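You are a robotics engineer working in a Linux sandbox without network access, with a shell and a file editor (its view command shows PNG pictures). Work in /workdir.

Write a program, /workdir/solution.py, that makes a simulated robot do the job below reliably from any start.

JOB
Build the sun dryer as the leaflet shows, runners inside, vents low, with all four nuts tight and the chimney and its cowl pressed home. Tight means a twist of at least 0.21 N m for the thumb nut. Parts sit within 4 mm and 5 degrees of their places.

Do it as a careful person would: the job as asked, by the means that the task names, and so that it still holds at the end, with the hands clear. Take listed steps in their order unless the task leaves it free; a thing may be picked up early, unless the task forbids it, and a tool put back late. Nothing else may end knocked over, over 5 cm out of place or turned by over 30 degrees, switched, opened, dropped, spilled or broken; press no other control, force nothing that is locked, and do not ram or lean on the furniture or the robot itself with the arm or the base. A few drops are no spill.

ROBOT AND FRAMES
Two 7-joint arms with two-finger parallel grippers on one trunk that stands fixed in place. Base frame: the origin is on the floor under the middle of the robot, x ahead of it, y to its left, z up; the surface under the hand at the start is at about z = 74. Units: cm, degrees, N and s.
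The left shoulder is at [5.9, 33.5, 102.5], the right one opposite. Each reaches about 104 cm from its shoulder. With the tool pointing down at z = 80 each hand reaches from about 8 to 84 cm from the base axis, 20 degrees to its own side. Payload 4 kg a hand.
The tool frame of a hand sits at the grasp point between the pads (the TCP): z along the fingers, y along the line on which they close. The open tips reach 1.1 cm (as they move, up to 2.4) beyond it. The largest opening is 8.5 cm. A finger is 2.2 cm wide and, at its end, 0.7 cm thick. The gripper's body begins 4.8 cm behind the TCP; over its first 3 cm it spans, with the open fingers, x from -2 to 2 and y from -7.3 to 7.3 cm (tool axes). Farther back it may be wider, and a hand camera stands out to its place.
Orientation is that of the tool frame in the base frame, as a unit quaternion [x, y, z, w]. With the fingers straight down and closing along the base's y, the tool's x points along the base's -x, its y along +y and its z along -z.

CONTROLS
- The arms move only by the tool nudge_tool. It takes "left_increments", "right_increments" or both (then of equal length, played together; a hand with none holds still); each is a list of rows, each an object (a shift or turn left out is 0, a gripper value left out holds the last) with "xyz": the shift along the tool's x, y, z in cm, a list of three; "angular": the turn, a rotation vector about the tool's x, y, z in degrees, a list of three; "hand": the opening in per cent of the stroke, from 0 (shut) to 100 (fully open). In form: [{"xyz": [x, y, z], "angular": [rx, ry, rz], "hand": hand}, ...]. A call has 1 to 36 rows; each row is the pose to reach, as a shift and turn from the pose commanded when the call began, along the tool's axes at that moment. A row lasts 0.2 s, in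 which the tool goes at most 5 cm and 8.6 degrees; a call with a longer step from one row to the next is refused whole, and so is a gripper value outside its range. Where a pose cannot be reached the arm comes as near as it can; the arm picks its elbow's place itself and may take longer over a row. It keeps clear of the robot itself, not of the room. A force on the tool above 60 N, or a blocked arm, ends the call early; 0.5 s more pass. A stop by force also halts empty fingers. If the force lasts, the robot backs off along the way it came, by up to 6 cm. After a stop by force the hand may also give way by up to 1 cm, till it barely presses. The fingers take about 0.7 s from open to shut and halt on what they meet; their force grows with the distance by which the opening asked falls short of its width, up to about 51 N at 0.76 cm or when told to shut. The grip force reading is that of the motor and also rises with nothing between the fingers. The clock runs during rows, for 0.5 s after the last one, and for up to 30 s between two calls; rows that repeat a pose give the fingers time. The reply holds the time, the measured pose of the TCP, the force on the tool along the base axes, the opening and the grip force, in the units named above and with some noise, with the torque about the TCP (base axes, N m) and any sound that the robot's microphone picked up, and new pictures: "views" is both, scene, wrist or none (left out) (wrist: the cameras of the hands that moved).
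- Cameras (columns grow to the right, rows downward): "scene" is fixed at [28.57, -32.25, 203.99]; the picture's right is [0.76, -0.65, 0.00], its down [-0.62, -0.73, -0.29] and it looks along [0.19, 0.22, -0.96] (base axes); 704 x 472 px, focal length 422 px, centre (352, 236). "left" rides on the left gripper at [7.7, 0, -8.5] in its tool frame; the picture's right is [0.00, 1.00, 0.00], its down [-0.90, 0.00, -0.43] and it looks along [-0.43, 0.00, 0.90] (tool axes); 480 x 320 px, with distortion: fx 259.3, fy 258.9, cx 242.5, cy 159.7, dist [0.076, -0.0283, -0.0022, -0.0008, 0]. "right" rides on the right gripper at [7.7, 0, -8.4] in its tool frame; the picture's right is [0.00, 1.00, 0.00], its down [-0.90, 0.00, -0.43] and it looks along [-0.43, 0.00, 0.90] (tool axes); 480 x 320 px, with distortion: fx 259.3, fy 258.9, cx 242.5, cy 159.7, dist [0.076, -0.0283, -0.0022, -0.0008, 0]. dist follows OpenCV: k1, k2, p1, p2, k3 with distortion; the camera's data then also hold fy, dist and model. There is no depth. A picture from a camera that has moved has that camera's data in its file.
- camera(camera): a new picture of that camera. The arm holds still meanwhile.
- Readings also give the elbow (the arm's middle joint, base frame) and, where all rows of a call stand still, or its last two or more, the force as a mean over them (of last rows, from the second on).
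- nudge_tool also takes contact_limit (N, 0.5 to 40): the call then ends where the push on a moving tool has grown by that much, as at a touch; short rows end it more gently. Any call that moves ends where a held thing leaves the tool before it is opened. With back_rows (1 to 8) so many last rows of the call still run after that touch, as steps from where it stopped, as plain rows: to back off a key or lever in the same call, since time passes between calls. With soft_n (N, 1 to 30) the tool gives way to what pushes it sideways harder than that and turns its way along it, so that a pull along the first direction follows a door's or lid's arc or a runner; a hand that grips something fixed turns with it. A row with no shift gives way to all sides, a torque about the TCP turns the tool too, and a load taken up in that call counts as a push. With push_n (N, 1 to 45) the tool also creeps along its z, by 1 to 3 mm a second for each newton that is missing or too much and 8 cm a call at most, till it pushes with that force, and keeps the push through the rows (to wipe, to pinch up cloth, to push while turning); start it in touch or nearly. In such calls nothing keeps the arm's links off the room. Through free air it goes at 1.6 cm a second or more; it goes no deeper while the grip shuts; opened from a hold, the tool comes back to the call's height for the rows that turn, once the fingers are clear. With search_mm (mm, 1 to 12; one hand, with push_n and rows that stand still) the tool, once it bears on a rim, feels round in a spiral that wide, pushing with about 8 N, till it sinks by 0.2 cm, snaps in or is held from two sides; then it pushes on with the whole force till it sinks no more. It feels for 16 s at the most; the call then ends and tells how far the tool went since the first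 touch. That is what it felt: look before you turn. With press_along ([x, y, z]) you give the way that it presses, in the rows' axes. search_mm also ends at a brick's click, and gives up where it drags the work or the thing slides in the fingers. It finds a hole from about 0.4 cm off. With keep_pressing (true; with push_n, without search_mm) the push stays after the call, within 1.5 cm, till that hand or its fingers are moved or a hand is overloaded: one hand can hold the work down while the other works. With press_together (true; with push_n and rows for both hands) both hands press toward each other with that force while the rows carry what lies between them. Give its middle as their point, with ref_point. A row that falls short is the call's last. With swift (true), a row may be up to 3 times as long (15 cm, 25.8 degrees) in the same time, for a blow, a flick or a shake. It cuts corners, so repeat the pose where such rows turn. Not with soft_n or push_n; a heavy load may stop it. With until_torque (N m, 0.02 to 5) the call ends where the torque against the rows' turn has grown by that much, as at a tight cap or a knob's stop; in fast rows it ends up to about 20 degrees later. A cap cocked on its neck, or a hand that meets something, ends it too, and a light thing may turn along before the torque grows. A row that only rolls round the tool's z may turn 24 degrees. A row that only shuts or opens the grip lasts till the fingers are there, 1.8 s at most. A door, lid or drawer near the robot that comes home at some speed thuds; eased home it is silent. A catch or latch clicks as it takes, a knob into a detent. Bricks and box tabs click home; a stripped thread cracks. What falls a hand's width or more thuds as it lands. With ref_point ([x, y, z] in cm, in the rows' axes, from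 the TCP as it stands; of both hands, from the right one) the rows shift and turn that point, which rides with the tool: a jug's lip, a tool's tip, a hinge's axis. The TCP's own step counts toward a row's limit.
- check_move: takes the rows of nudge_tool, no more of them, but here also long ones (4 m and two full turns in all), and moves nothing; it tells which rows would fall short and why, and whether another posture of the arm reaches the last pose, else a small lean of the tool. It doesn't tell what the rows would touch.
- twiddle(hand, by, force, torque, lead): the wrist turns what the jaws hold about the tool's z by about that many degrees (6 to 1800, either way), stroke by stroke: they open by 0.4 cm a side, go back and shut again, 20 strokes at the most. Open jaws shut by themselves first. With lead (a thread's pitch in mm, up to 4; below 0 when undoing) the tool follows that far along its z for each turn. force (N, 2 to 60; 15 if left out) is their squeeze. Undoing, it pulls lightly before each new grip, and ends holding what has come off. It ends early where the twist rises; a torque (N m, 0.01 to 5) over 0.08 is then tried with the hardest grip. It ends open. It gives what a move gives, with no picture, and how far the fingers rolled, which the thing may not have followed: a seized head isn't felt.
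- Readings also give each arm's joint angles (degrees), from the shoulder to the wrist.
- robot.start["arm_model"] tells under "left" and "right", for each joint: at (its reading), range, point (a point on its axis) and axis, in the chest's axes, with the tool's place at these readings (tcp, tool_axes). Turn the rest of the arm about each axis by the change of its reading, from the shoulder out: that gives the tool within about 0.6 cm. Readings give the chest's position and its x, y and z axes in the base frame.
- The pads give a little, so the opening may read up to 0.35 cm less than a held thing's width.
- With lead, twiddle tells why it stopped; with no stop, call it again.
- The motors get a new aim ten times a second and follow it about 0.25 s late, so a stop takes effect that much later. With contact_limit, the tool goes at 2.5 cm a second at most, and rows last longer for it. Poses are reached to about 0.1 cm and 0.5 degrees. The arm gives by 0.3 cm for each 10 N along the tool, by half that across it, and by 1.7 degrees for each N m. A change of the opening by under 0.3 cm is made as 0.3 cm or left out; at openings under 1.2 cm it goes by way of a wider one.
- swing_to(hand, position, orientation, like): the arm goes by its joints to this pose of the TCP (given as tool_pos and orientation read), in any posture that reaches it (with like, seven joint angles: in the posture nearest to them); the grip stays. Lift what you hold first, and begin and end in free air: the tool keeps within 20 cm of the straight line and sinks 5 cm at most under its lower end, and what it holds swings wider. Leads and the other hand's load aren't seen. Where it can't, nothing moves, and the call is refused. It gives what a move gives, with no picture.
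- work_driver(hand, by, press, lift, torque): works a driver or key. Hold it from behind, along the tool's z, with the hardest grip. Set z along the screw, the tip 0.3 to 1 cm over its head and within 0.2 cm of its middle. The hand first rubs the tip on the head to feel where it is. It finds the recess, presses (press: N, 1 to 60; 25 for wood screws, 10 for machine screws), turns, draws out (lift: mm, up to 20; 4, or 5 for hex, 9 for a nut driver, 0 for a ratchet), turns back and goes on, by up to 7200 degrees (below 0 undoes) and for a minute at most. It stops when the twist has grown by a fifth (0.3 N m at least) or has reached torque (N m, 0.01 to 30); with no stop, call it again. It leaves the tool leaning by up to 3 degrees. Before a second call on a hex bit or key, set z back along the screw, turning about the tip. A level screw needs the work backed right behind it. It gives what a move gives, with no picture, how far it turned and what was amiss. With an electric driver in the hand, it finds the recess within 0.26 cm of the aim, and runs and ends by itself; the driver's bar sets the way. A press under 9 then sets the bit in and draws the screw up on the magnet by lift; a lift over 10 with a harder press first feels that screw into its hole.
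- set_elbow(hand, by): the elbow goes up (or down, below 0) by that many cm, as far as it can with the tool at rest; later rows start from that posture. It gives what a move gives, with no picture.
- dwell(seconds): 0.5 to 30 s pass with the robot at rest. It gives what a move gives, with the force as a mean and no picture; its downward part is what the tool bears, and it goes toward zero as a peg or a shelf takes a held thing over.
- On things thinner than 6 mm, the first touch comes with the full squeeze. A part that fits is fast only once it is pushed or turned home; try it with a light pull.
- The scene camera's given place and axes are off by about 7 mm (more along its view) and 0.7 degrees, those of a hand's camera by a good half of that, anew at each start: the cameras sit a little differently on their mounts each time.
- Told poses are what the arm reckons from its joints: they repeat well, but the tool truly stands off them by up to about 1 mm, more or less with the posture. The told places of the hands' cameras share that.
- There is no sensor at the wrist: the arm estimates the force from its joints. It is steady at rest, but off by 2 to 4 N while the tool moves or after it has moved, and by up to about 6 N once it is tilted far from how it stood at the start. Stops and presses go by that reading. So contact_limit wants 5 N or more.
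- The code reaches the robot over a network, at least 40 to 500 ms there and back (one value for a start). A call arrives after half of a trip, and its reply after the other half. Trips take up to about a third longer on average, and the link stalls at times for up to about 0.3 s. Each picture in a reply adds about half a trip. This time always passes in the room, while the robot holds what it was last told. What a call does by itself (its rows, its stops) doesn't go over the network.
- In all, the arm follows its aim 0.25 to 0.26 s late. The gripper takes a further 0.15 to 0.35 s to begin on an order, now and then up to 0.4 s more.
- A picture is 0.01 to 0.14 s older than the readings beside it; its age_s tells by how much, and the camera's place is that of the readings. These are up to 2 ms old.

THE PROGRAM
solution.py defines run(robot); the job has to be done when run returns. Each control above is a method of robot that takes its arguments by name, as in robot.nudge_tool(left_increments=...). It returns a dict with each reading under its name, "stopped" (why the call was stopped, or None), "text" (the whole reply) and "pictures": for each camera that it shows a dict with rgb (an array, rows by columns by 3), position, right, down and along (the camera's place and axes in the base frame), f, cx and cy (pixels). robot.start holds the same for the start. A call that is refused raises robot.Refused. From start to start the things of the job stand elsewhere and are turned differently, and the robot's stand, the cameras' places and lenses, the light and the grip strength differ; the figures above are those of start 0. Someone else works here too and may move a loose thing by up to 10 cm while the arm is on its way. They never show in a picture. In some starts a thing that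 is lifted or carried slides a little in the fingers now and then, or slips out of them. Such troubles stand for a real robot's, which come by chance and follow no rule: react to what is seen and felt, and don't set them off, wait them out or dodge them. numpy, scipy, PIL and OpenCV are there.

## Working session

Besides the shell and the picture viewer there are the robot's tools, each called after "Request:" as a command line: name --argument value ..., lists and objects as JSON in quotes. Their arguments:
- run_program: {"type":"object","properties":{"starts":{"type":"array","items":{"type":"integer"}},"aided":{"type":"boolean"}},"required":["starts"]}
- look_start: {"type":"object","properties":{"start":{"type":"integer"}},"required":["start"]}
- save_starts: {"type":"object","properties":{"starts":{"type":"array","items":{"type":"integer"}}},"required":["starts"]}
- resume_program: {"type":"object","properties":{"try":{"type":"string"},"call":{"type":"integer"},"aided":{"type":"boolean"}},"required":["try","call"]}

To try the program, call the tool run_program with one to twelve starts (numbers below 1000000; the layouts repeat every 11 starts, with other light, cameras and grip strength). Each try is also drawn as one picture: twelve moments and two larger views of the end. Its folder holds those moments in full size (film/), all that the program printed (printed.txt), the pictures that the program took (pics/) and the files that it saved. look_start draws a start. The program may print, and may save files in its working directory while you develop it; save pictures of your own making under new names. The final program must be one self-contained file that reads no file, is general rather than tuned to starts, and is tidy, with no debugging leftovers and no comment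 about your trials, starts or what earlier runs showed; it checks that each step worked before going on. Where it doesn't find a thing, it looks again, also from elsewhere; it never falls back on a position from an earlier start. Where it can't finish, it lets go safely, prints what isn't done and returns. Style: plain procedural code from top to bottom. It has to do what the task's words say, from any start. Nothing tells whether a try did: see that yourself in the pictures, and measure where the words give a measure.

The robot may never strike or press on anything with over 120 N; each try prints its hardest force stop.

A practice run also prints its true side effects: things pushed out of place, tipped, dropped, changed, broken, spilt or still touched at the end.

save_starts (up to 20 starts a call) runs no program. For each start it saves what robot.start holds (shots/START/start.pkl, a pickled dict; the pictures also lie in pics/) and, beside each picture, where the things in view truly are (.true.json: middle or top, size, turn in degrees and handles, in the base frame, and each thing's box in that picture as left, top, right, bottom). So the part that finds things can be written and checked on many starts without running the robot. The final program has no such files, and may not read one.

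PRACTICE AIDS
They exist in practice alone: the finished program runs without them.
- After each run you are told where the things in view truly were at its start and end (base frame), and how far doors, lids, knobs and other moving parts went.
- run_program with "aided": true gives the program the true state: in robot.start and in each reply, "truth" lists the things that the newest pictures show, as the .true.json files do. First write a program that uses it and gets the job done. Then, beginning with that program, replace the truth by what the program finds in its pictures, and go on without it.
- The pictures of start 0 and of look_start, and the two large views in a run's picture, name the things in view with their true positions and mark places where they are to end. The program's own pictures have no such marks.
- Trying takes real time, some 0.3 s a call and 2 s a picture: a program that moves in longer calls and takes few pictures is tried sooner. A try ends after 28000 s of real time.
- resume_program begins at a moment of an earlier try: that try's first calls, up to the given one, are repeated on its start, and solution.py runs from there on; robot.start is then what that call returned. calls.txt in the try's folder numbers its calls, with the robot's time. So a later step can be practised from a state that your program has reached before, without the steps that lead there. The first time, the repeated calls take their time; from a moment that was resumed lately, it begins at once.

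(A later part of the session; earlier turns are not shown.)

```bash
cd /workdir; cat dev/src/30_models* dev/tools.py dev/ed.py dev/show.py
```

```text
# ---------------------------------------------------------------- the hand and the kit

FULL_OPENING = 8.5
DOWN = turn(Y, 180)  # fingers straight down, the camera on the side of -x
EIGHT_WAYS = [turn(Z, yaw)[:3, 0] for yaw in range(0, 360, 45)]
SOCKET_X, SOCKET_Y = 13.2, 9.2
CORNERS = ((-1, -1), (1, -1), (1, 1), (-1, 1))
BASE_HEIGHT, WALL_HEIGHT, RUNNER_TOP, SCREEN_HEIGHT, LID_THICKNESS, LID_HOLES = 2.4, 11.0, 4.4, 2.8, 1.2, 7.8
TENON, STUD, SPIGOT, CHIMNEY_HEIGHT, PLUG, STEM, STAND_HEIGHT = 1.7, 2.3, 1.0, 7.5, 1.2, 2.0, 1.2


def finger_tip(width):
    """How far the finger tips reach beyond the TCP; they swing forward as they close."""
    return 2.4 + 5.7 * (np.sqrt(1 - (width / 11.4 - 0.1) ** 2) - 1)


def hand_shape(width, with_wrist=True):
    return rounded_hand_shape(round(float(width), 1), with_wrist)


@functools.cache
def rounded_hand_shape(width, with_wrist):
    tip, gap = finger_tip(width), width / 2
    rows = [solid(-2, 2, -4.3, 4.3, -9, -4.8)]
    for y0, y1, half, z0, z1 in ((gap, gap + 0.7, 1.1, tip - 4, tip), (gap + 0.6, gap + 1.3, 0.8, tip - 4, tip - 0.6),
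                                 (gap + 0.1, gap + 3.2, 1.4, tip - 5.5, tip - 3.3),
                                 (max(gap - 1, 0.1), gap + 3.4, 1.95, tip - 8, tip - 4.3),
                                 (0, max(gap + 3.2, 6.4), 1.95, -9.5, tip - 6.3)):
        rows += [solid(-half, half, y0, y1, z0, z1), solid(-half, half, -y1, -y0, z0, z1)]
    if with_wrist:
        rows += [disc(3.9, -15, -8.5), disc(4.7, -35, -14), solid(-6.1, -3, -1.8, 1.8, -12.5, -8),
                 solid(3, 10.3, -1.8, 1.8, -12.5, -7.3), solid(3, 8.5, -4.8, 4.8, -18.5, -14)]
    return shape(([], rows))


def base_shape():
    square = np.array(rectangle(-0.7, 0.7, -0.7, 0.7))
    sockets = [(opening(square + (SOCKET_X * x, SOCKET_Y * y), 0, 0.25), []) for x, y in CORNERS]
    return shape(box(-15.5, 15.5, -11.5, 11.5, -2.0, 0, DARK, 0.7), *sockets)


def post_shape():
    """The origin is at the shoulder; the grooves face +x and +y."""
    side, groove, floor = 1.2, 0.34, 0.6
    outline = [(-side, -side), (side, -side), (side, -groove), (floor, -groove), (floor, groove), (side, groove),
               (side, side), (groove, side), (groove, floor), (-groove, floor), (-groove, side), (-side, side)]
    return shape((prism(outline, 0, WALL_HEIGHT, 0.4), [solid(-side, side, -side, side, 0, WALL_HEIGHT, LIGHT)]),
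                 box(-0.68, 0.68, -0.68, 0.68, -TENON, 0, LIGHT, 0.4),
                 cylinder(0.265, WALL_HEIGHT, WALL_HEIGHT + STUD - 0.1, count=8))


def vented_wall_shape():
    """The origin is under the middle, as with an end wall. The vent is low; its mesh blurs its short sides."""
    half, top = 0.31, WALL_HEIGHT - 0.1
    rims = [row for y in (-half, half) for z in (1.5, 3.5) for row in edge((-8, y, z), (8, y, z), np.sign(y) * Y, 0 * Z)]
    boards = [solid(x0, x1, -half, half, z0, z1, LIGHT) for x0, x1, z0, z1 in
              ((-12.5, 12.5, 3.5, top), (-12.5, 12.5, 0, 1.5), (-12.5, -8, 1.5, 3.5), (8, 12.5, 1.5, 3.5))]
    return shape((prism(rectangle(-12.5, 12.5, -half, half), 0, top) + rims, boards + [solid(-8, 8, -0.05, 0.05, 1.5, 3.5)]))


def screen_shape():
    fields = [(opening(rectangle(x0, x1, -7, 7), SCREEN_HEIGHT), []) for x0, x1 in ((-11.5, -0.7), (0.7, 11.5))]
    bars = [solid(*bar, 0, SCREEN_HEIGHT, LIGHT) for bar in
            ((-12.7, 12.7, -7.8, -7), (-12.7, 12.7, 7, 7.8), (-12.7, -11.5, -7, 7), (-0.7, 0.7, -7, 7), (11.5, 12.7, -7, 7))]
    mesh = solid(-11.5, 11.5, -7, 7, 0, 0.2)
    return shape((prism(rectangle(-12.7, 12.7, -7.8, 7.8), 0, SCREEN_HEIGHT), bars + [mesh]), *fields)


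def lid_shape():
    top = LID_THICKNESS
    rims = opening(rectangle(-11.8, 11.8, -7.62, -2.6), top) + opening(rectangle(-11.8, 11.8, 2.6, 7.62), top)
    rims += ring(1.52, top, Z, LID_HOLES, hole=True) + ring(0.28, top, Z, -LID_HOLES, hole=True, count=10)
    for x, y in CORNERS:
        rims += ring(0.4, top, Z, SOCKET_X * x, SOCKET_Y * y, hole=True, count=12)
    bars = [solid(*bar, 0, top, DARK) for bar in ((-15, 15, -10.8, -7.6), (-15, 15, 7.6, 10.8), (-15, -11.8, -7.6, 7.6),
                                                  (11.8, 15, -7.6, 7.6), (-11.8, 6.4, -2.6, 2.6), (9.2, 11.8, -2.6, 2.6))]
    glazing = solid(-11.8, 11.8, -7.6, 7.6, 0.05, top - 0.2, GLASS)
    return shape((prism(rectangle(-15, 15, -10.8, 10.8), 0, top) + rims, bars + [glazing]),
                 box(-2.78, 2.78, -0.78, 0.78, top, 3.7, LIGHT))


def cowl_shape():
    """The sides mirror the table, so only the rims of the faces are to be seen."""
    rims = ring(2.4, 3.15, Z, hole=True, count=40) + ring(2.4, 2.25, -Z, hole=True, count=40) + ring(1.25, 0, -Z, hole=True)
    return shape((rims, [disc(1.3, 0, PLUG), disc(1.6, PLUG, 2.25), disc(2.4, 2.25, 3.1),
                         disc(2.4, 3.1, 3.15, WHITE), disc(1.2, 3.15, 3.7, WHITE), disc(0.3, 3.7, 4.3, WHITE)]))


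def thermometer_shape():
    rims = ring(1.82, 3.45, Z, hole=True, count=40) + ring(2, STEM, -Z, hole=True, count=40)
    return shape((rims, [disc(2, STEM, 3.3), disc(1.82, 3.3, 3.45, WHITE)]), cylinder(0.2, 0, STEM, step=0.4, count=4))


def nut_shape():
    """The origin is under the boss; flats face x and y."""
    rims = ring(0.3, 1.7, Z, hole=True, count=10) + ring(0.3, 0, -Z, hole=True, count=10)
    return shape((prism(polygon(1.46, 8), 0.4, 1.7, 0.28) + rims, [disc(1.35, 0.4, 1.7, RED)]),
                 cylinder(0.8, 0, 0.4, RED, count=16))


def leaflet_shape():
    """The origin is at the middle of the lower edge; the sheet leans back toward +x."""
    sides = [row for y in (-21, 21) for row in edge((0, y, 0), (10.2, y, 27.9), -X, 0 * Z, 1)]
    steps = [solid(0.364 * z, 12, -21, 21, z, z + 4) for z in range(0, 28, 4)]
    return shape((edge((0, -21, 0), (0, 21, 0), -X, 0 * Z, 1) + sides, [solid(0, 1.6, -21, 21, 0, 0.3, WHITE)] + steps))


SHAPES = {
    "base": base_shape(),
    "post": post_shape(),
    "end wall": shape(box(-8.5, 8.5, -0.31, 0.31, 0, WALL_HEIGHT - 0.1, LIGHT),
                      box(-7, 7, 0.3, 1.08, RUNNER_TOP - 1, RUNNER_TOP, DARK)),
    "vented wall": vented_wall_shape(),
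    "heat plate": shape(box(-11.86, 11.86, -8.7, 8.7, 0, 0.2, BLACK), box(-3.48, 3.48, -0.3, 0.3, 0.2, 2.8, BLACK)),
    "screen": screen_shape(),
    "lid": lid_shape(),
    "nut": nut_shape(),
    "chimney": shape(cylinder(1.6, 0.4, CHIMNEY_HEIGHT, BLACK), cylinder(1.88, 0, 0.4, BLACK, 0.12),
                     cylinder(1.5, -SPIGOT, 0, BLACK)),
    "cowl": cowl_shape(),
    "thermometer": thermometer_shape(),
    "dryer": shape(box(-15, 15, -10.8, 10.8, 0, WALL_HEIGHT + STUD)),
    "post rack": shape(box(-3, 3, -11, 11, 0, 2.6, DARK)),
    "wall rack": shape(box(-7, 7, -6.8, 6.8, 0, 2.6, DARK)),
    "nut stand": shape(box(-10, 10, -2.2, 2.2, 0, STAND_HEIGHT, DARK),
                       ([], [solid(x - 0.2, x + 0.2, -0.2, 0.2, 0, 2) for x in (-7.2, -2.4, 2.4, 7.2)])),
    "block": shape(box(-3, 3, -3, 3, 0, 2.0, DARK)),
    "leaflet": leaflet_shape(),
}
INNER_PARTS = ("heat plate", "screen")
FLAT_PARTS = (*INNER_PARTS, "lid")
SMALL_PARTS = ("nut", "chimney", "cowl", "thermometer")
# How far each of these may be tipped as it lies; the first two ways are the usual ones.
REST_TILTS = {"nut": (0, 180, 90), "chimney": (92, 0, 180), "cowl": (0, 63, 90, 155), "thermometer": (0, 47, 90, 180)}


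def make_thing(kind, pose):
    return {"kind": kind, "shape": SHAPES[kind], "pose": pose}


import glob,pickle,os,sys
import numpy as np
np.set_printoptions(precision=3,suppress=True,linewidth=200)
SRC=''.join(open(f).read() for f in sorted(glob.glob('/workdir/dev/src/*.py')))
exec(compile(SRC,'SRC','exec'),globals())
S['mount error']={h:np.eye(4) for h in HANDS}
S['mount']={h:frame(np.array([7.686,0,-8.455]),np.array([-0.43,0,0.903]),Y) for h in HANDS}
S['green']={h:np.array([98.,122,95]) for h in HANDS}
K6=np.array([1,1,1,57.3,57.3,57.3])
def load(path):
    d=pickle.load(open(path+'.pkl','rb')); r=d['r']; h=d['hand']
    tools={}
    if 'mount' in d: S['mount']=d['mount']
    for k in HANDS:
        T=shift(r[k+'_tool_pos']); T[:3,:3]=Rotation.from_quat(r[k+'_orientation']).as_matrix(); tools[k]=T
    s=make_shot(h,d['pic'],tools,{k:r[k+'_grip_width'] for k in HANDS}); s['name']=os.path.basename(path); s['truth']=d['truth']; s['d']=d
    return s
def draw(shot,things,others=(),sc=3,crop=None,flip=True,gamma=0.8):
    im=cv2.resize(shot['rgb'][:,:,::-1].astype(np.uint8),None,fx=sc,fy=sc,interpolation=cv2.INTER_CUBIC)
    im=(255*(im/255.)**gamma).astype(np.uint8)
    allp=[]
    for t in things:
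        P,T,o=visible_edges(shot,t,list(others)+list(things))
        if not len(P): continue
        px=(project(shot,apply(pose_in(shot,t),P))+0.5)*sc-0.5
        allp.append(px)
        for p,k in zip(px,o): cv2.circle(im,tuple(np.round(p*16).astype(int)),16,(255,0,255) if k else (255,255,0),-1,cv2.LINE_AA,4)
    if crop is not None and allp:
        c=(np.vstack(allp).min(0)+np.vstack(allp).max(0))/2
        im=cv2.getRectSubPix(im,crop,tuple(map(float,c)))
    if flip: im=np.ascontiguousarray(im[::-1,::-1])
    cv2.putText(im,shot.get('name',''),(5,18),0,0.6,(0,255,255),2)
    return im
def sheet(ims,cols,out='/workdir/view/a.png'):
    ims=list(ims)
    while len(ims)%cols: ims.append(ims[0]*0)
    cv2.imwrite(out,np.vstack([np.hstack(ims[i:i+cols]) for i in range(0,len(ims),cols)]))
def rectify(shot,T,x0,x1,y0,y1,res,grid=1,gamma=0.8):
    xs=np.arange(x0,x1,1/res); ys=np.arange(y1,y0,-1/res)
    P=np.stack(list(np.meshgrid(xs,ys))+[np.zeros((len(ys),len(xs)))],-1)
    px=project(shot,apply(T,P)).astype(np.float32)
    im=cv2.remap(shot['rgb'][:,:,::-1].astype(np.uint8),px,None,cv2.INTER_CUBIC)
    im=(255*(im/255.)**gamma).astype(np.uint8)
    for x in np.arange(np.ceil(x0/grid)*grid,x1,grid):
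        cv2.putText(im,'%g'%x,(int((x-x0)*res)-4,12),0,0.4,(0,255,255),1)
        for y in np.arange(np.ceil(y0/grid)*grid,y1,grid): cv2.circle(im,(int(round((x-x0)*res)),int(round((y1-y)*res))),1,(255,255,0),-1)
    for y in np.arange(np.ceil(y0/grid)*grid,y1,grid): cv2.putText(im,'%g'%y,(1,int((y1-y)*res)+4),0,0.4,(0,255,255),1)
    return im
def shapefit(shots,build,p0,free,reaches=(4,3,2,2,2),others=(),wob=None):
    """build(p)->list of things; fits the named parameters by finite differences"""
    p=dict(p0)
    for reach in reaches:
        J=[];r=[];w=[]
        for si,s in enumerate(shots):
            th=build(p); alt=[build({**p,k:p[k]+1e-4}) for k in free]
            for i,t in enumerate(th):
                if t.get('only in',s) is not s: continue
                P,T,o=visible_edges(s,t,list(others)+th)
                if not len(P): continue
                W=apply(pose_in(s,t),P); px=project(s,W); al=unit(project(s,apply(pose_in(s,t),P+0.01*T))-px); n=np.c_[al[:,1],-al[:,0]]
                off,c=match_edges(s,px,n,reach); j=np.zeros((len(P),len(free)))
                for k,a in enumerate(alt):
                    P2,_,_=visible_edges(s,a[i],list(others)+a)
                    if len(P2)==len(P): j[:,k]=((project(s,apply(pose_in(s,a[i]),P2))-px)*n).sum(1)/1e-4
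                    else: c=c*0
                J.append(j); r.append(off); w.append(np.clip((c-1.5)/8,0,1)*np.where(o,1,0.5))
        J=np.vstack(J); r=np.concatenate(r); w=np.concatenate(w); x=np.zeros(len(free))
        for sc in np.geomspace(0.6*reach,0.2*reach,6):
            ww=w/(1+((r-J@x)/sc)**2)**2
            H=(J.T*ww)@J+np.eye(len(free))*1; x=np.linalg.solve(H,(J.T*ww)@r)
        for k,d in zip(free,x): p[k]+=d
    sd=0.4*np.sqrt(np.diag(np.linalg.inv(H)))
    print('  '.join('%s=%.3f(%.3f)'%(k,p[k],s) for k,s in zip(free,sd)),'| med',np.median(abs(r[w>0.3])).round(3))
    return p

def start_of(n):
    d=pickle.load(open(f'/workdir/shots/{n}/start.pkl','rb')); learn_arms(d); S.update(readings=d,things=[],table=74.0); return d
def restore(s):
    d=s['d']; S['mount']=d['mount']; S['mount error']=dict(d['err']); S['table']=d['table']; S['readings']=d['r']
    S['things']=[{**t,'shape':SHAPES[t['kind']]} for t in d['things'] if t['kind'] in SHAPES]; return S['things']
start_of(0)

KINDS={'dryer base':('base',1.2),'corner post':('post',-5.8),'end wall':('end wall',-5.5),'vented wall':('vented wall',-5.5),'heat plate':('heat plate',-1.4),'drying screen':('screen',-1.4),'glazed lid':('lid',-1.85),'thermometer':('thermometer',-1.7),'thumb nut':('nut',-0.85)}
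def true_things(truths):
    out=[]
    for tr in truths:
        for t in tr or []:
            k,dz=KINDS[t['name']]
            P=shift(np.array(t['centre'],float))@turn(Z,t['yaw'])@shift(0,-0.39*(k=='end wall'),dz)
            if not any(o['kind']==k and np.linalg.norm(o['pose'][:3,3]-P[:3,3])<0.5 for o in out): out.append({**make_thing(k,P),'tilt':t.get('tilt')})
    return out
def survey_data(n,run='007'):
    shots=[load(f[:-4]) for f in sorted(glob.glob(f'/workdir/runs/{run}_start{n}/s*.pkl'))]
    restore(shots[0]); S['things']=[]
    return shots,true_things([s['truth'] for s in shots])

PAL=np.array([(60,110,60),(30,60,130),(80,220,240),(0,0,0),(0,0,255),(255,255,255)],np.uint8)
def classim(s):
    c=colour_classes(s); im=PAL[c]; im[c<0]=(160,80,160); return cv2.resize(np.ascontiguousarray(im[::-1,::-1]),None,fx=2,fy=2,interpolation=0)

def state(n):
    start_of(n); r=S['readings']
    d,truth=pickle.load(open(f'/workdir/view/state{n}.pk','rb')); S.update(d); S['readings']=r
    for t in S['things']: t['shape']=SHAPES[t['kind']]
    if not any(t['kind']=='end wall' for t in S['things']):
        import json
        row=sorted([t for t in truth if t['kind'].endswith('wall')],key=lambda t:t['pose'][0,3])
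        for t in row: t['pose']=frame(t['pose'][:3,3],Z,row[0]['pose'][:3,0])
        S['things']+=row; add_rack(row)
    if not any(t['kind']=='screen' for t in S['things']): S['things']+=[t for t in truth if t['kind']=='screen']
    return truth
def log(*a,**k): print(*a,**k)

def ckpt(run,name,shot=None):
    d,a,b=pickle.load(open(f'/workdir/runs/{run}/state_{name}.pk','rb')); S.update(d)
    if 'readings' not in d: S['readings']=pickle.load(open(f'/workdir/runs/{run}/s{b:03d}.pkl','rb'))['r']
    for t in S['things']: t['shape']=SHAPES[t['kind']]
def sub(f,a,b):
    f='/workdir/dev/src/'+f.replace('.py','')+'.py'; s=open(f).read(); assert s.count(a)==1,(f,a,s.count(a)); open(f,'w').write(s.replace(a,b))
def setdef(f,name,new):
    import re
    f='/workdir/dev/src/'+f.replace('.py','')+'.py'; s=open(f).read()
    m=re.search(r'^def '+name+r'\(.*?(?=\n\n\n|\n*\Z)',s,re.S|re.M); assert m,name
    open(f,'w').write(s[:m.start()]+new.strip('\n')+s[m.end():])
exec(open('/workdir/dev/tools.py').read())
# show.py cols scale run:n[:kind,kind] ...
ims=[]
for a in sys.argv[3:]:
    run,n,*k=a.split(':'); s=load(f'/workdir/runs/{run}/s{int(n):03d}'); th=restore(s); k=k[0].split(',') if k else []
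    ims.append(draw(s,[t for t in th if t['kind'] in k or ('h' in k and t.get('hand'))],th,sc=float(sys.argv[2])))
sheet(ims,int(sys.argv[1]))
```

```bash
cd /workdir; cat dev/lg.sh; dev/lg.sh 027_start51 170 | head -40; dev/lg.sh 027_start57 170 | head -30; cat dev/debug.py
```

```text
#!/bin/bash
# lg.sh run : the summary lines of a log (no plain moves)
grep -vE '^#.*(\] *$|photo)' /workdir/runs/$1/log.txt | sed -E 's/ (e|T|q)=\[[^]]*\]//g; s/; the commanded pose.*//; s/the force on the tool changed by as much as was asked/contact/; s/stopped in row/row/; s/ rt=[0-9]+//; s/\{[^}]*\}//; s/  +/ /g' | cut -c1-${2:-170}
SURVEY DONE
base [50.38 -9.43 76.4 ] yaw -90.4 tip 0.0 seen 0.99 placed
lid [37.92 35.87 74. ] yaw -86.9 tip 0.1 seen 0.97 
heat plate [67.58 36.19 74. ] yaw -83.6 tip 0.0 seen 0.91 
screen [ 36.43 -55.18 74. ] yaw 98.3 tip 0.1 seen 0.97 
screen [ 72.32 -58.92 74. ] yaw -127.8 tip 0.0 seen 0.98 
leaflet [81.64 42.73 74. ] yaw -1.4 tip 0.0 seen 0.92 
post [ 46.56 -31.22 76.6 ] yaw -98.6 tip 0.1 seen 0.92 
post [ 51.72 -32.02 76.6 ] yaw -98.6 tip 0.4 seen 0.94 
post [ 56.83 -32.81 76.61] yaw -98.9 tip 0.2 seen 0.90 
post [ 61.98 -33.64 76.61] yaw -98.7 tip 0.2 seen 0.93 
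post rack [ 54.27 -32.42 74. ] yaw 81.1 tip 0.0 seen 0.00 
end wall [69.2 -3.56 74.83] yaw 89.4 tip 2.6 seen 0.95 
end wall [72.64 -3.64 74.79] yaw 89.2 tip 2.7 seen 0.89 
vented wall [76.1 -3.7 74.79] yaw 89.2 tip 0.4 seen 0.91 
vented wall [79.47 -3.71 74.77] yaw 89.2 tip 0.2 seen 0.94 
wall rack [74.35 -3.64 74. ] yaw 89.4 tip 0.0 seen 0.00 
nut stand [53.44 11.28 74. ] yaw -177.3 tip 0.0 seen 0.89 
block [31.53 0.05 74. ] yaw -0.1 tip 0.0 seen 0.84 
nut [56.37 17.72 74. ] yaw -0.9 tip 0.0 seen 0.93 
nut [71.45 10.71 74. ] yaw 16.2 tip 0.0 seen 0.94 
nut [34.04 -6.85 74. ] yaw 4.8 tip 0.0 seen 0.89 
nut [43.83 9.94 75.2 ] yaw 4.5 tip 0.0 seen 0.90 
chimney [ 31. -19.72 75.83] yaw 103.2 tip 92.0 seen 0.80 
cowl [ 26.95 -10.53 74. ] yaw -0.0 tip 0.0 seen 0.97 
thermometer [29.84 10.6 74. ] yaw 0.1 tip 0.0 seen 0.64 
CHECKPOINT 0 call 30
PLAN post transfer right 0.2 slant 0 (2.4, 3.9, 0.75, 0.0)
pre-grasp post 0.89 137.0 [-0.01 -0.04 0. -0.45 0.06 -0.01]
in hand 2 0.77 201.0 [-0.01 0.03 0.26 -0.28 0.59 0.03] host 0.93 all 0.93 [ 0.08 -0.06 -0.01 -0. -0.02 0.03]
#42 t=103.5 advance/install/lower r nudge n=9 p=[41.39, 3.85, 88.57] F=[0.8, -0.4, 0.4] w=2.4 row 5 (right hand): contact
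lowered row 5 (right hand): contact
searched [ 0.02 0.09 1.87 -0.2 0.42 0.02]
TROUBLE the post did not go in
in hand 2 0.82 196.0 [ 0. -0.04 0.14 0.33 -0.63 -0.04] host 0.95 all 0.95 [-0.02 -0.05 -0. -0. -0.01 0.03]
#50 t=128.9 advance/install/lower r nudge n=10 p=[41.28, 3.76, 88.53] F=[1.7, -2.2, 0.2] w=2.4 row 6 (right hand): contact
lowered row 6 (right hand): contact
searched [-0.06 0.11 1.72 -0.14 0.99 -0.76]
TROUBLE the post did not go in
in hand 2 0.83 165.0 [ 0.01 0.01 0.32 0.12 -0.48 0.01] host 0.87 all 0.87 [-0.05 0.02 -0. -0. -0.01 0.03]
SURVEY DONE
base [ 50.05 -14.99 76.4 ] yaw -89.9 tip 0.0 seen 0.98 placed
lid [38.28 36.64 74. ] yaw -98.5 tip 0.1 seen 0.90 
heat plate [66.63 34.72 74. ] yaw -115.7 tip 0.1 seen 0.92 
screen [ 33.72 -66.75 74. ] yaw 95.6 tip 0.1 seen 0.99 
screen [ 63.46 -62.13 74. ] yaw 14.7 tip 0.0 seen 0.95 
leaflet [84.11 23.9 74. ] yaw 0.2 tip 0.0 seen 0.92 
post [ 60.56 -38.76 76.6 ] yaw -98.8 tip 0.2 seen 0.96 
post [ 55.41 -37.95 76.59] yaw -98.8 tip 0.2 seen 0.94 
post [ 50.27 -37.13 76.58] yaw -99.4 tip 0.1 seen 0.90 
post [ 45.13 -36.3 76.58] yaw -99.4 tip 0.1 seen 0.93 
post rack [ 52.85 -37.53 74. ] yaw -99.0 tip 0.0 seen 0.00 
end wall [ 68.09 -24.06 74.82] yaw 95.1 tip 2.6 seen 0.95 
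end wall [ 71.55 -23.69 74.79] yaw 95.4 tip 3.0 seen 0.90 
vented wall [ 74.99 -23.4 74.78] yaw 95.4 tip 0.7 seen 0.98 
vented wall [ 78.35 -23.22 74.78] yaw 94.9 tip 0.3 seen 0.95 
wall rack [ 73.23 -23.59 74. ] yaw 94.8 tip 0.0 seen 0.00 
nut stand [53.02 6.32 74. ] yaw 0.2 tip 0.0 seen 0.91 
block [31.51 -5.02 74. ] yaw 0.2 tip 0.0 seen 0.82 
nut [76.23 2.48 74. ] yaw 12.1 tip 0.0 seen 0.94 
nut [41.89 13.89 74. ] yaw -4.5 tip 0.0 seen 0.94 
nut [75.21 11.38 74. ] yaw 19.0 tip 0.0 seen 0.90 
nut [34.81 2.67 74. ] yaw 1.4 tip 0.0 seen 0.91 
chimney [ 31. -44.35 75.83] yaw 172.7 tip 91.9 seen 0.92 
cowl [ 25.28 -33.08 74. ] yaw 0.0 tip 0.0 seen 0.92 
thermometer [ 27.69 -21.25 74. ] yaw -0.0 tip 0.0 seen 0.93 
CHECKPOINT 0 call 30
PLAN post transfer right 0.2 slant 0 (2.4, 3.9, 0.75, 0.0)
pre-grasp post 0.91 129.0 [-0.09 -0.08 -0. -0.26 0.02 -0.07]
in hand 2 0.93 187.0 [ 0.06 -0.02 0. -0.26 -0.05 0. ] host 0.92 all 0.92 [-0.02 -0.02 -0.01 0. -0. -0.06]
# ---- dev-only instrumentation
import pickle as _pk, time as _time, traceback as _tb, os as _os
np.set_printoptions(precision=2,suppress=True,linewidth=200)
_T0=_time.time(); _N=[0,0]
def log(*a,**k):
    with open('log.txt','a') as f: print(*a,file=f,**k)
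_command=command
def command(name,**k):
    want=None
    for h in HANDS:
        if h+'_increments' in k:
            row=k[h+'_increments'][-1]; want=tool_pose(h)@shift(row.get('xyz',[0,0,0]))@turn(row.get('angular',[0,0,0]))
    try: r=_command(name,**k)
    except Trouble as e:
        log('REFUSED',name,e); raise
    _N[0]+=1
    h='left' if 'left_increments' in k else 'right' if 'right_increments' in k else k.get('hand')
    st=[f.name for f in _tb.extract_stack()[:-1] if f.name not in('_run_module_as_main','_run_code','command','follow','move','<module>','run','<lambda>','<genexpr>','<listcomp>')][-3:]
    if name=='camera': _N.append(r); del _N[2:-1]
    elif h in HANDS and 'left_tool_pos' in r:
        o={a:b for a,b in k.items() if not a.endswith('increments') and a not in('hand','position','orientation','like')}
        e='' if want is None else 'e=%s'%np.r_[(tool_pose(h)-want)[:3,3],rotvec(tool_pose(h)@inv(want))].round(2).tolist()
        log(f"#{_N[0]} t={r['t']} rt={_time.time()-_T0:.0f} {'/'.join(st)} {h[0]} {name[:5]} n={len(k.get(h+'_increments',[]))} {o or ''} p={r[h+'_tool_pos']} {e} F={r[h+'_wrist_force']} T={r[h+'_wrist_torque']} w={r[h+'_grip_width']} q={np.round(r[h+'_joint angles']).astype(int).tolist()} {r['stopped'] or ''}",
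            *[l for l in r['text'].split('\n') if not l.startswith(('left_','right_','t:','chest','stopped','left joints allow','right joints allow'))])
    return r
_photo=photo
def photo(hand):
    s=_photo(hand); _N[1]+=1; r=_N[-1]; s['name']='s%03d'%_N[1]
    _pk.dump(dict(pic=r['pictures'][hand],hand=hand,r={k:v for k,v in S['readings'].items() if k not in('pictures','text','truth','arm_model')},truth=r.get('truth'),
        mount=S['mount'],err=S['mount error'],table=S['table'],things=[{k:v for k,v in t.items() if k in('kind','pose','hand','placed','width','stray')} for t in S['things']]),open(s['name']+'.pkl','wb'))
    log(f"#{_N[0]} photo {hand} {s['name']}")
    return s
K6=np.array([1,1,1,57.3,57.3,57.3])
def checkpoint(name):
    for t in S['things']: t.pop('failed',None)
    d={k:v for k,v in S.items() if k not in('robot','readings')}; d['readings']={k:v for k,v in S['readings'].items() if k not in('pictures','truth','arm_model')}
    _pk.dump((d,_N[0],_N[1]),open(f'state_{name}.pk','wb')); log('CHECKPOINT',name,'call',_N[0])
def resume(robot,path):
    d,_N[0],_N[1]=_pk.load(open('/workdir/runs/'+path,'rb')); S.update(d); S['robot']=robot; S.setdefault('heard','')
    S['readings']=robot.start if 'left_tool_pos' in robot.start else _command('dwell',seconds=0.5)
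    for t in S['things']:
        if t['kind'] in SHAPES: t['shape']=SHAPES[t['kind']]
def inventory():
    for t in S['things']: log(t['kind'],where(t)[:3,3],'yaw %.1f tip %.1f seen %.2f'%(heading(where(t)),tipped(t),t.get('seen',0)),'placed' if t.get('placed') else '')
```

```bash
cd /workdir; cat dev/src/65_grasps*
```

```text
# ---------------------------------------------------------------- choosing grasps

# For each part: the points to grip, the lines along which to close, its width there and how deep the tips may go.
GRIPS = {
    "post": ([(0, 0, 9.2)], [X, Y, -X, -Y], 2.4, (1.5, 0.9)),
    "end wall": ([(x, 0, 9.7) for x in (0, -3, 3)], [Y, -Y], 0.6, (1.6, 1.0, 0.2)),
    "vented wall": ([(x, 0, 9.7) for x in (0, -3, 3)], [Y, -Y], 0.6, (1.6, 1.0, 0.2)),
    "heat plate": ([(0, 0, 1.7)], [Y, -Y], 0.6, (1.15, 0.85, 0.55)),
    "screen": ([(0, y, 1.9) for y in (0, -2, 2)], [X, -X], 1.4, (1.3, 0.9)),
    "lid": ([(0, 0, 2.7)], [Y, -Y], 1.55, (1.15, 0.85, 0.55)),
    "nut": ([(0, 0, 1.05)], EIGHT_WAYS, 2.7, (0.65, 0.4, 0.15, -0.1)),
    "chimney": ([(0, 0, 4.0), (0, 0, 5.6)], EIGHT_WAYS, 3.2, (1.1, 0.7)),
    "cowl": ([(0, 0, 2.8)], EIGHT_WAYS, 4.8, (1.0, 0.7)),
    "thermometer": ([(0, 0, 2.7)], EIGHT_WAYS, 4.0, (0.5,)),
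}
# More such grips, for a part that lies awkwardly or is handed over: further along it, or at a wall's runner.
MAKESHIFTS = {
    "post": [([(0, 0, 5.5), (0, 0, 1.5)], [X, Y, -X, -Y], 2.4, (1.0, 0.5))],
    "chimney": [([(0, 0, 2.0)], EIGHT_WAYS, 3.2, (1.1, 0.7))],
    "end wall": [([(x, 0.7, RUNNER_TOP - 0.5) for x in (0, -4, 4)], [Z, -Z], 1.0, (0.15,))],
}
# The parts that can be taken by an edge: the frame at the middle of their board, with y across it, and its half sizes.
BOARDS = {
    "end wall": (shift(0, 0, WALL_HEIGHT / 2), 8.5, 0.3, WALL_HEIGHT / 2),
    "vented wall": (shift(0, 0, WALL_HEIGHT / 2), 12.5, 0.3, WALL_HEIGHT / 2),
    "heat plate": (shift(0, 0, 0.1) @ turn(X, 90), 11.86, 0.1, 8.7),
    "screen": (shift(0, 0, SCREEN_HEIGHT / 2) @ turn(X, 90), 12.7, SCREEN_HEIGHT / 2, 7.8),
    "lid": (shift(0, 0, LID_THICKNESS / 2) @ turn(X, 90), 15, LID_THICKNESS / 2, 10.8),
}
SPARE = 1.5  # how much wider than a part the fingers open
WALL_LEAN = 5  # walls have play in their rack; leaning them toward the robot brings them within reach
DETOUR = 30  # the cost of a grasp from which a part has to be handed on
STANDOFF = 14  # how far from a thing in the other hand a hand comes to a halt before it closes in

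# The tool's pose in the part's frame as the fingers close and once it is lifted, the part's width between them,
# their opening on the way in, the play that this leaves on either side, and a penalty.
Grasp = collections.namedtuple("Grasp", "pose settled width opening play penalty")


def grasps_at(points, lines, width, depths, tilts, penalty):
    for (i, point), line, tilt, (j, depth) in itertools.product(enumerate(points), lines, tilts, enumerate(depths)):
        ahead = Y if line[2] else -Z
        pose = shift(point) @ turn(line, tilt) @ frame((depth - finger_tip(width)) * ahead, ahead, np.cross(line, ahead))
        yield Grasp(pose, pose, width, width + SPARE, SPARE / 2, penalty + 0.5 * (i > 0) + 0.4 * j)


def edge_grasps(kind):
    """Grasps all round a board. Some are aslant, to get a finger under a wall that lies flat; lifted, it swings into line."""
    board, long, thick, high = BOARDS[kind]
    rim = [((x, 0, z * high), -z * Z) for x in (0, 2 - long, long - 2) for z in (-1, 1)]
    rim += [((x * long, 0, z), -x * X) for x in (-1, 1) for z in (1.7 - high, 0.7, high - 1.7)]
    ways = [(0, 0), (-35, 0), (35, 0)] + [(0, lean) for lean in (-20, 20, -40, 40) if kind not in FLAT_PARTS]
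    depths = (2.2, 1), (1.4, 1.5), (0.8, 3)
    for (point, inward), line, (depth, penalty), (tilt, lean) in itertools.product(rim, (Y, -Y), depths, ways):
        axes = board @ shift(point) @ turn(Y, tilt) @ frame(0 * Z, inward, np.cross(line, inward))
        slope = np.tan(np.radians(lean))
        section, play = 2 * thick * np.hypot(1, slope) + depth * abs(slope), 0.35 if lean else SPARE / 2
        pose = axes @ turn(X, lean) @ shift(0, depth * slope / 2, depth - finger_tip(section))
        settled = axes @ shift(0, 0, depth - finger_tip(2 * thick))
        yield Grasp(pose, settled, 2 * thick, section + 2 * play, play, penalty + abs(lean) / 15)


@functools.cache
def grasps(kind, makeshift=False):
    """The grasps at which the open fingers do not touch the part: the usual ones, or all."""
    reach = 180 if kind == "nut" else 100 if kind in ("post", "chimney") else 50
    choices = list(grasps_at(*GRIPS[kind], range(-180, 180, 15) if kind == "nut" else range(-reach, reach + 1, 10), 0))
    if makeshift:
        choices += edge_grasps(kind) if kind in BOARDS else grasps_at(*GRIPS[kind], range(reach + 10, 360 - reach, 20), 0.5)
        for grip_ in MAKESHIFTS.get(kind, ()):
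            choices += grasps_at(*grip_, range(-180, 180, 20), 1)
    return [grasp for grasp in choices
            if gap_between(grasp.pose, hand_shape(grasp.opening - 2 * grasp.play + 0.7), np.eye(4), SHAPES[kind]) > 0.2]


def slant(pose):
    return angle(pose[:3, 2], -Z)


def as_taken(thing):
    """The pose that the fingers aim for. In a rack that is the thing set straight, its top staying where it is."""
    pose, top = where(thing), shift(0, 0, WALL_HEIGHT)
    if "rack" not in thing:
        return pose
    lean = -np.sign(pose[0, 1]) * np.tan(np.radians(WALL_LEAN)) * (thing["kind"] != "post")
    return frame((pose @ top)[:3, 3], Z + lean * pose[:3, 1] * [1, 1, 0], pose[:3, 0]) @ inv(top)


def way_out(thing, pose):
    """The direction from which the tool comes to this pose at the thing."""
    if "rack" in thing:
        return as_taken(thing)[:3, 2]
    return -pose[:3, 2] if thing.get("hand") or abs(pose[2, 1]) > 0.15 or slant(pose) > 56 else Z


def pick_cost(hand, thing, grasp):
    pick = as_taken(thing) @ grasp.pose
    if slant(pick) > 85 or (not thing.get("stray") and (slant(pick) > 56 or abs(pick[2, 1]) > 0.15)):
        return np.inf
    if strain(hand, [shift(3 * way_out(thing, pick) - X) @ pick]) == np.inf:
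        return np.inf
    tried = sum(side == hand and apart(other.pose, grasp.pose)[1] < 25 for side, other in thing.get("failed", ()))
    return grasp.penalty + 2 * tried ** 2 + (slant(pick) / 30) ** 2 + strain(hand, [pick, shift(-4, 0, 4) @ pick])


def picks(thing):
    return [(pick_cost(hand, thing, grasp), hand, grasp) for hand in HANDS for grasp in grasps(thing["kind"], True)]


def placings(hand, hold, task, slack=0):
    """The task's targets onto which the hand can lower a thing that it holds so, each as (cost, target, roll of the wrist)."""
    for target in task["targets"]:
        place = target @ hold
        if -place[2, 2] > np.cos(np.radians(task["steepest"] + slack)) and abs(place[2, 1]) < 0.15:
            cost = (slant(place) / (0.4 * max(task["steepest"], 50))) ** 2 + strain(hand, [place, raised(place, task["rise"])])
            if cost < np.inf:
                yield cost, target, best_posture(hand, place)[0][6]


def crosses(hand, pose):
    """Whether the arm would be in the way of the other one at this pose, even with that one parked."""
    joints, _ = best_posture(OTHER[hand], shift(parking_place(OTHER[hand])) @ DOWN)
    return room_from_other_arm(hand, best_posture(hand, pose)[0], joints) < 4


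def room_beside(hand, thing, grasp):
    """The room that the open fingers have as they come round the thing, for a few sideways offsets."""
    pose = as_taken(thing) @ grasp.pose
    for offset in (0, 0.25, -0.25, 0.5, -0.5):
        room = min(clearance(hand, shift(back * way_out(thing, pose)) @ pose @ shift(0, offset, 0), grasp.opening, ignore=[thing])
                   for back in (0, 2))
        yield min(room, grasp.play - abs(offset)), offset
        if not -0.6 < room < grasp.play - abs(offset):
            break


def room_to_take(hand, thing, grasp):
    """The room that the hand has as it comes, closes and lifts."""
    pose = as_taken(thing) @ grasp.pose
    room = 0 if crosses(hand, pose) else max(room_beside(hand, thing, grasp))[0]
    if room <= 0:
        return room
    above = shift(2 * way_out(thing, pose)) @ pose
    return min(room, *(clearance(hand, raised(pose, up), grasp.width, ignore=[thing]) for up in (0, 2, 4)),
               *(clearance(hand, raised(above, up), grasp.opening, ignore=[thing]) - 0.3 for up in (3, 6, 9, 12)))


def room_to_place(hand, thing, pose, opening):
    return 0 if crosses(hand, pose) else clearance(hand, pose, opening, ignore=[thing])


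def roomiest(options, room_for, least=0.12):
    """The best option that has room, if any. Each begins with its cost, to which little room adds."""
    best = None
    for cost, *option in sorted(options, key=lambda option: option[0]):
        if cost >= (best[0] if best else np.inf):
            break
        room = room_for(*option)
        if room > least and (not best or cost + 4 * max(0, 0.6 - room) < best[0]):
            best = cost + 4 * max(0, 0.6 - room), *option
    return best


def best_pick(thing, least=0.12):
    """The best way to take the thing, whatever is to be done with it, as (cost, hand, grasp)."""
    return roomiest(picks(thing), lambda hand, grasp: room_to_take(hand, thing, grasp), least)


def transfer(thing, task):
    """The best way for one hand to take the thing and to place it, as (cost, hand, grasp, target)."""
    options, rooms = [], {}
    for hand, grasp in itertools.product(HANDS, grasps(thing["kind"], "stray" in thing)):
        if (cost := pick_cost(hand, thing, grasp)) < np.inf:
            roll = best_posture(hand, as_taken(thing) @ grasp.pose)[0][6]
            cost += abs(roll - reading(hand, "joint angles")[6]) / 300
            options += [(cost + more + abs(last - roll) / 300, hand, grasp, target)
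                        for more, target, last in placings(hand, grasp.settled, task)]

    def room(hand, grasp, target):
        take, place = (hand, id(grasp)), (hand, *(target @ grasp.settled).round(2).flat)
        if take not in rooms:
            rooms[take] = room_to_take(hand, thing, grasp)
        if place not in rooms and rooms[take] > 0.12:
            rooms[place] = room_to_place(hand, thing, target @ grasp.settled, grasp.width + SPARE)
        return min(rooms[take], rooms.get(place, 0))
    return roomiest(options, room)


def placing(hand, thing, hold, width, task, slack=0):
    """The best target for a thing that the hand holds so, as (cost, target)."""
    roll = reading(hand, "joint angles")[6]
    options = [(cost + abs(last - roll) / 300, target) for cost, target, last in placings(hand, hold, task, slack)]
    return roomiest(options, lambda target: room_to_place(hand, thing, target @ hold, width + SPARE), 0.12 - slack / 100)


def meeting(thing, giver, hold, width, grasp):
    """The best pose in the air at which the other hand can take a thing that is held so, as (cost, pose)."""
    across = frame((hold + grasp.pose)[:3, 3] / 2, (hold - grasp.pose)[:3, 2], hold[:3, 0] + 0.3 * hold[:3, 1])
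    taker, options = OTHER[giver], []
    for y, height, yaw, spin_ in itertools.product((0, 12), (18, 24, 30, 36), (0, -25, 25), range(0, 360, 30)):
        pose = shift(42, y, S["table"] + height) @ turn(Z, yaw) @ turn(X, 90 * MIRROR[giver][1, 1]) @ turn(Z, spin_) @ inv(across)
        cost = strain(giver, [pose @ hold, pose @ hold @ shift(0, 0, -STANDOFF)])
        cost += cost < np.inf and strain(taker, [pose @ grasp.pose, pose @ grasp.pose @ shift(0, 0, -STANDOFF)])
        options.append((cost + height / 6 if cost < 4 else np.inf, pose))

    def room(pose):
        waiting, _ = best_posture(taker, pose @ grasp.pose @ shift(0, 0, -STANDOFF))
        gaps = [room_from_other_arm(giver, best_posture(giver, pose @ hold)[0], waiting)]
        gaps += [clearance(hand, pose @ end @ shift(0, 0, -back), FULL_OPENING, load, [thing]) - 2
                 for back in (0, STANDOFF) if gaps[0] > 0.5
                 for hand, end, load in ((giver, hold, (inv(hold), thing["shape"])), (taker, grasp.pose, None))]
        return min(gaps)
    return roomiest(options, room, 0.5)


def takeovers(thing, task):
    """The grasps with which a hand may take the thing over, as (cost, hand, grasp); dear if it cannot be placed with them."""
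    options = []
    for hand, grasp in itertools.product(HANDS, grasps(thing["kind"], True)):
        if grasp.play == SPARE / 2 and (grasp.width == GRIPS[thing["kind"]][2]):
            options.append((grasp.penalty + (placing(hand, thing, grasp.pose, grasp.width, task) or [DETOUR])[0], hand, grasp))
    return options


def exchange(thing, giver, hold, width, takes):
    """The best way to hand over a thing that is held so, as (cost, hand, grasp)."""
    def room(taker, grasp):
        gap = 99
        for (given, taken), spare in itertools.product(((0, 0), (0, 2), (0, 5), (2, 0), (5, 0)), (0, SPARE)):
            gap = min(gap, gap_between(hold @ shift(0, 0, -given), hand_shape(width + spare),
                                       grasp.pose @ shift(0, 0, -taken), hand_shape(grasp.opening)))
            if gap < 0.2:
                return 0
        if any(grasp is other for cost, hand, other in takes if hand == taker and cost >= DETOUR):
            if not exchange(thing, taker, grasp.pose, grasp.width, [take for take in takes if take[0] < DETOUR]):
                return 0
        return gap / 2 * bool(meeting(thing, giver, hold, width, grasp))
    return roomiest([take for take in takes if take[1] != giver and angle(take[2].pose[:3, 2], hold[:3, 2]) > 65], room, 0.1)


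def pick_to_hand_over(thing, task):
    """The best way to take the thing so that the other hand can take it over, as (cost, hand, grasp)."""
    takes = takeovers(thing, task)
    for choices in ([take for take in takes if take[0] < DETOUR], takes):
        def room(hand, grasp):
            gap = room_to_take(hand, thing, grasp)
            return gap > 0.12 and gap * bool(exchange(thing, hand, grasp.settled, grasp.width, choices))
        if best := roomiest(picks(thing), room):
            return best
    return None
```

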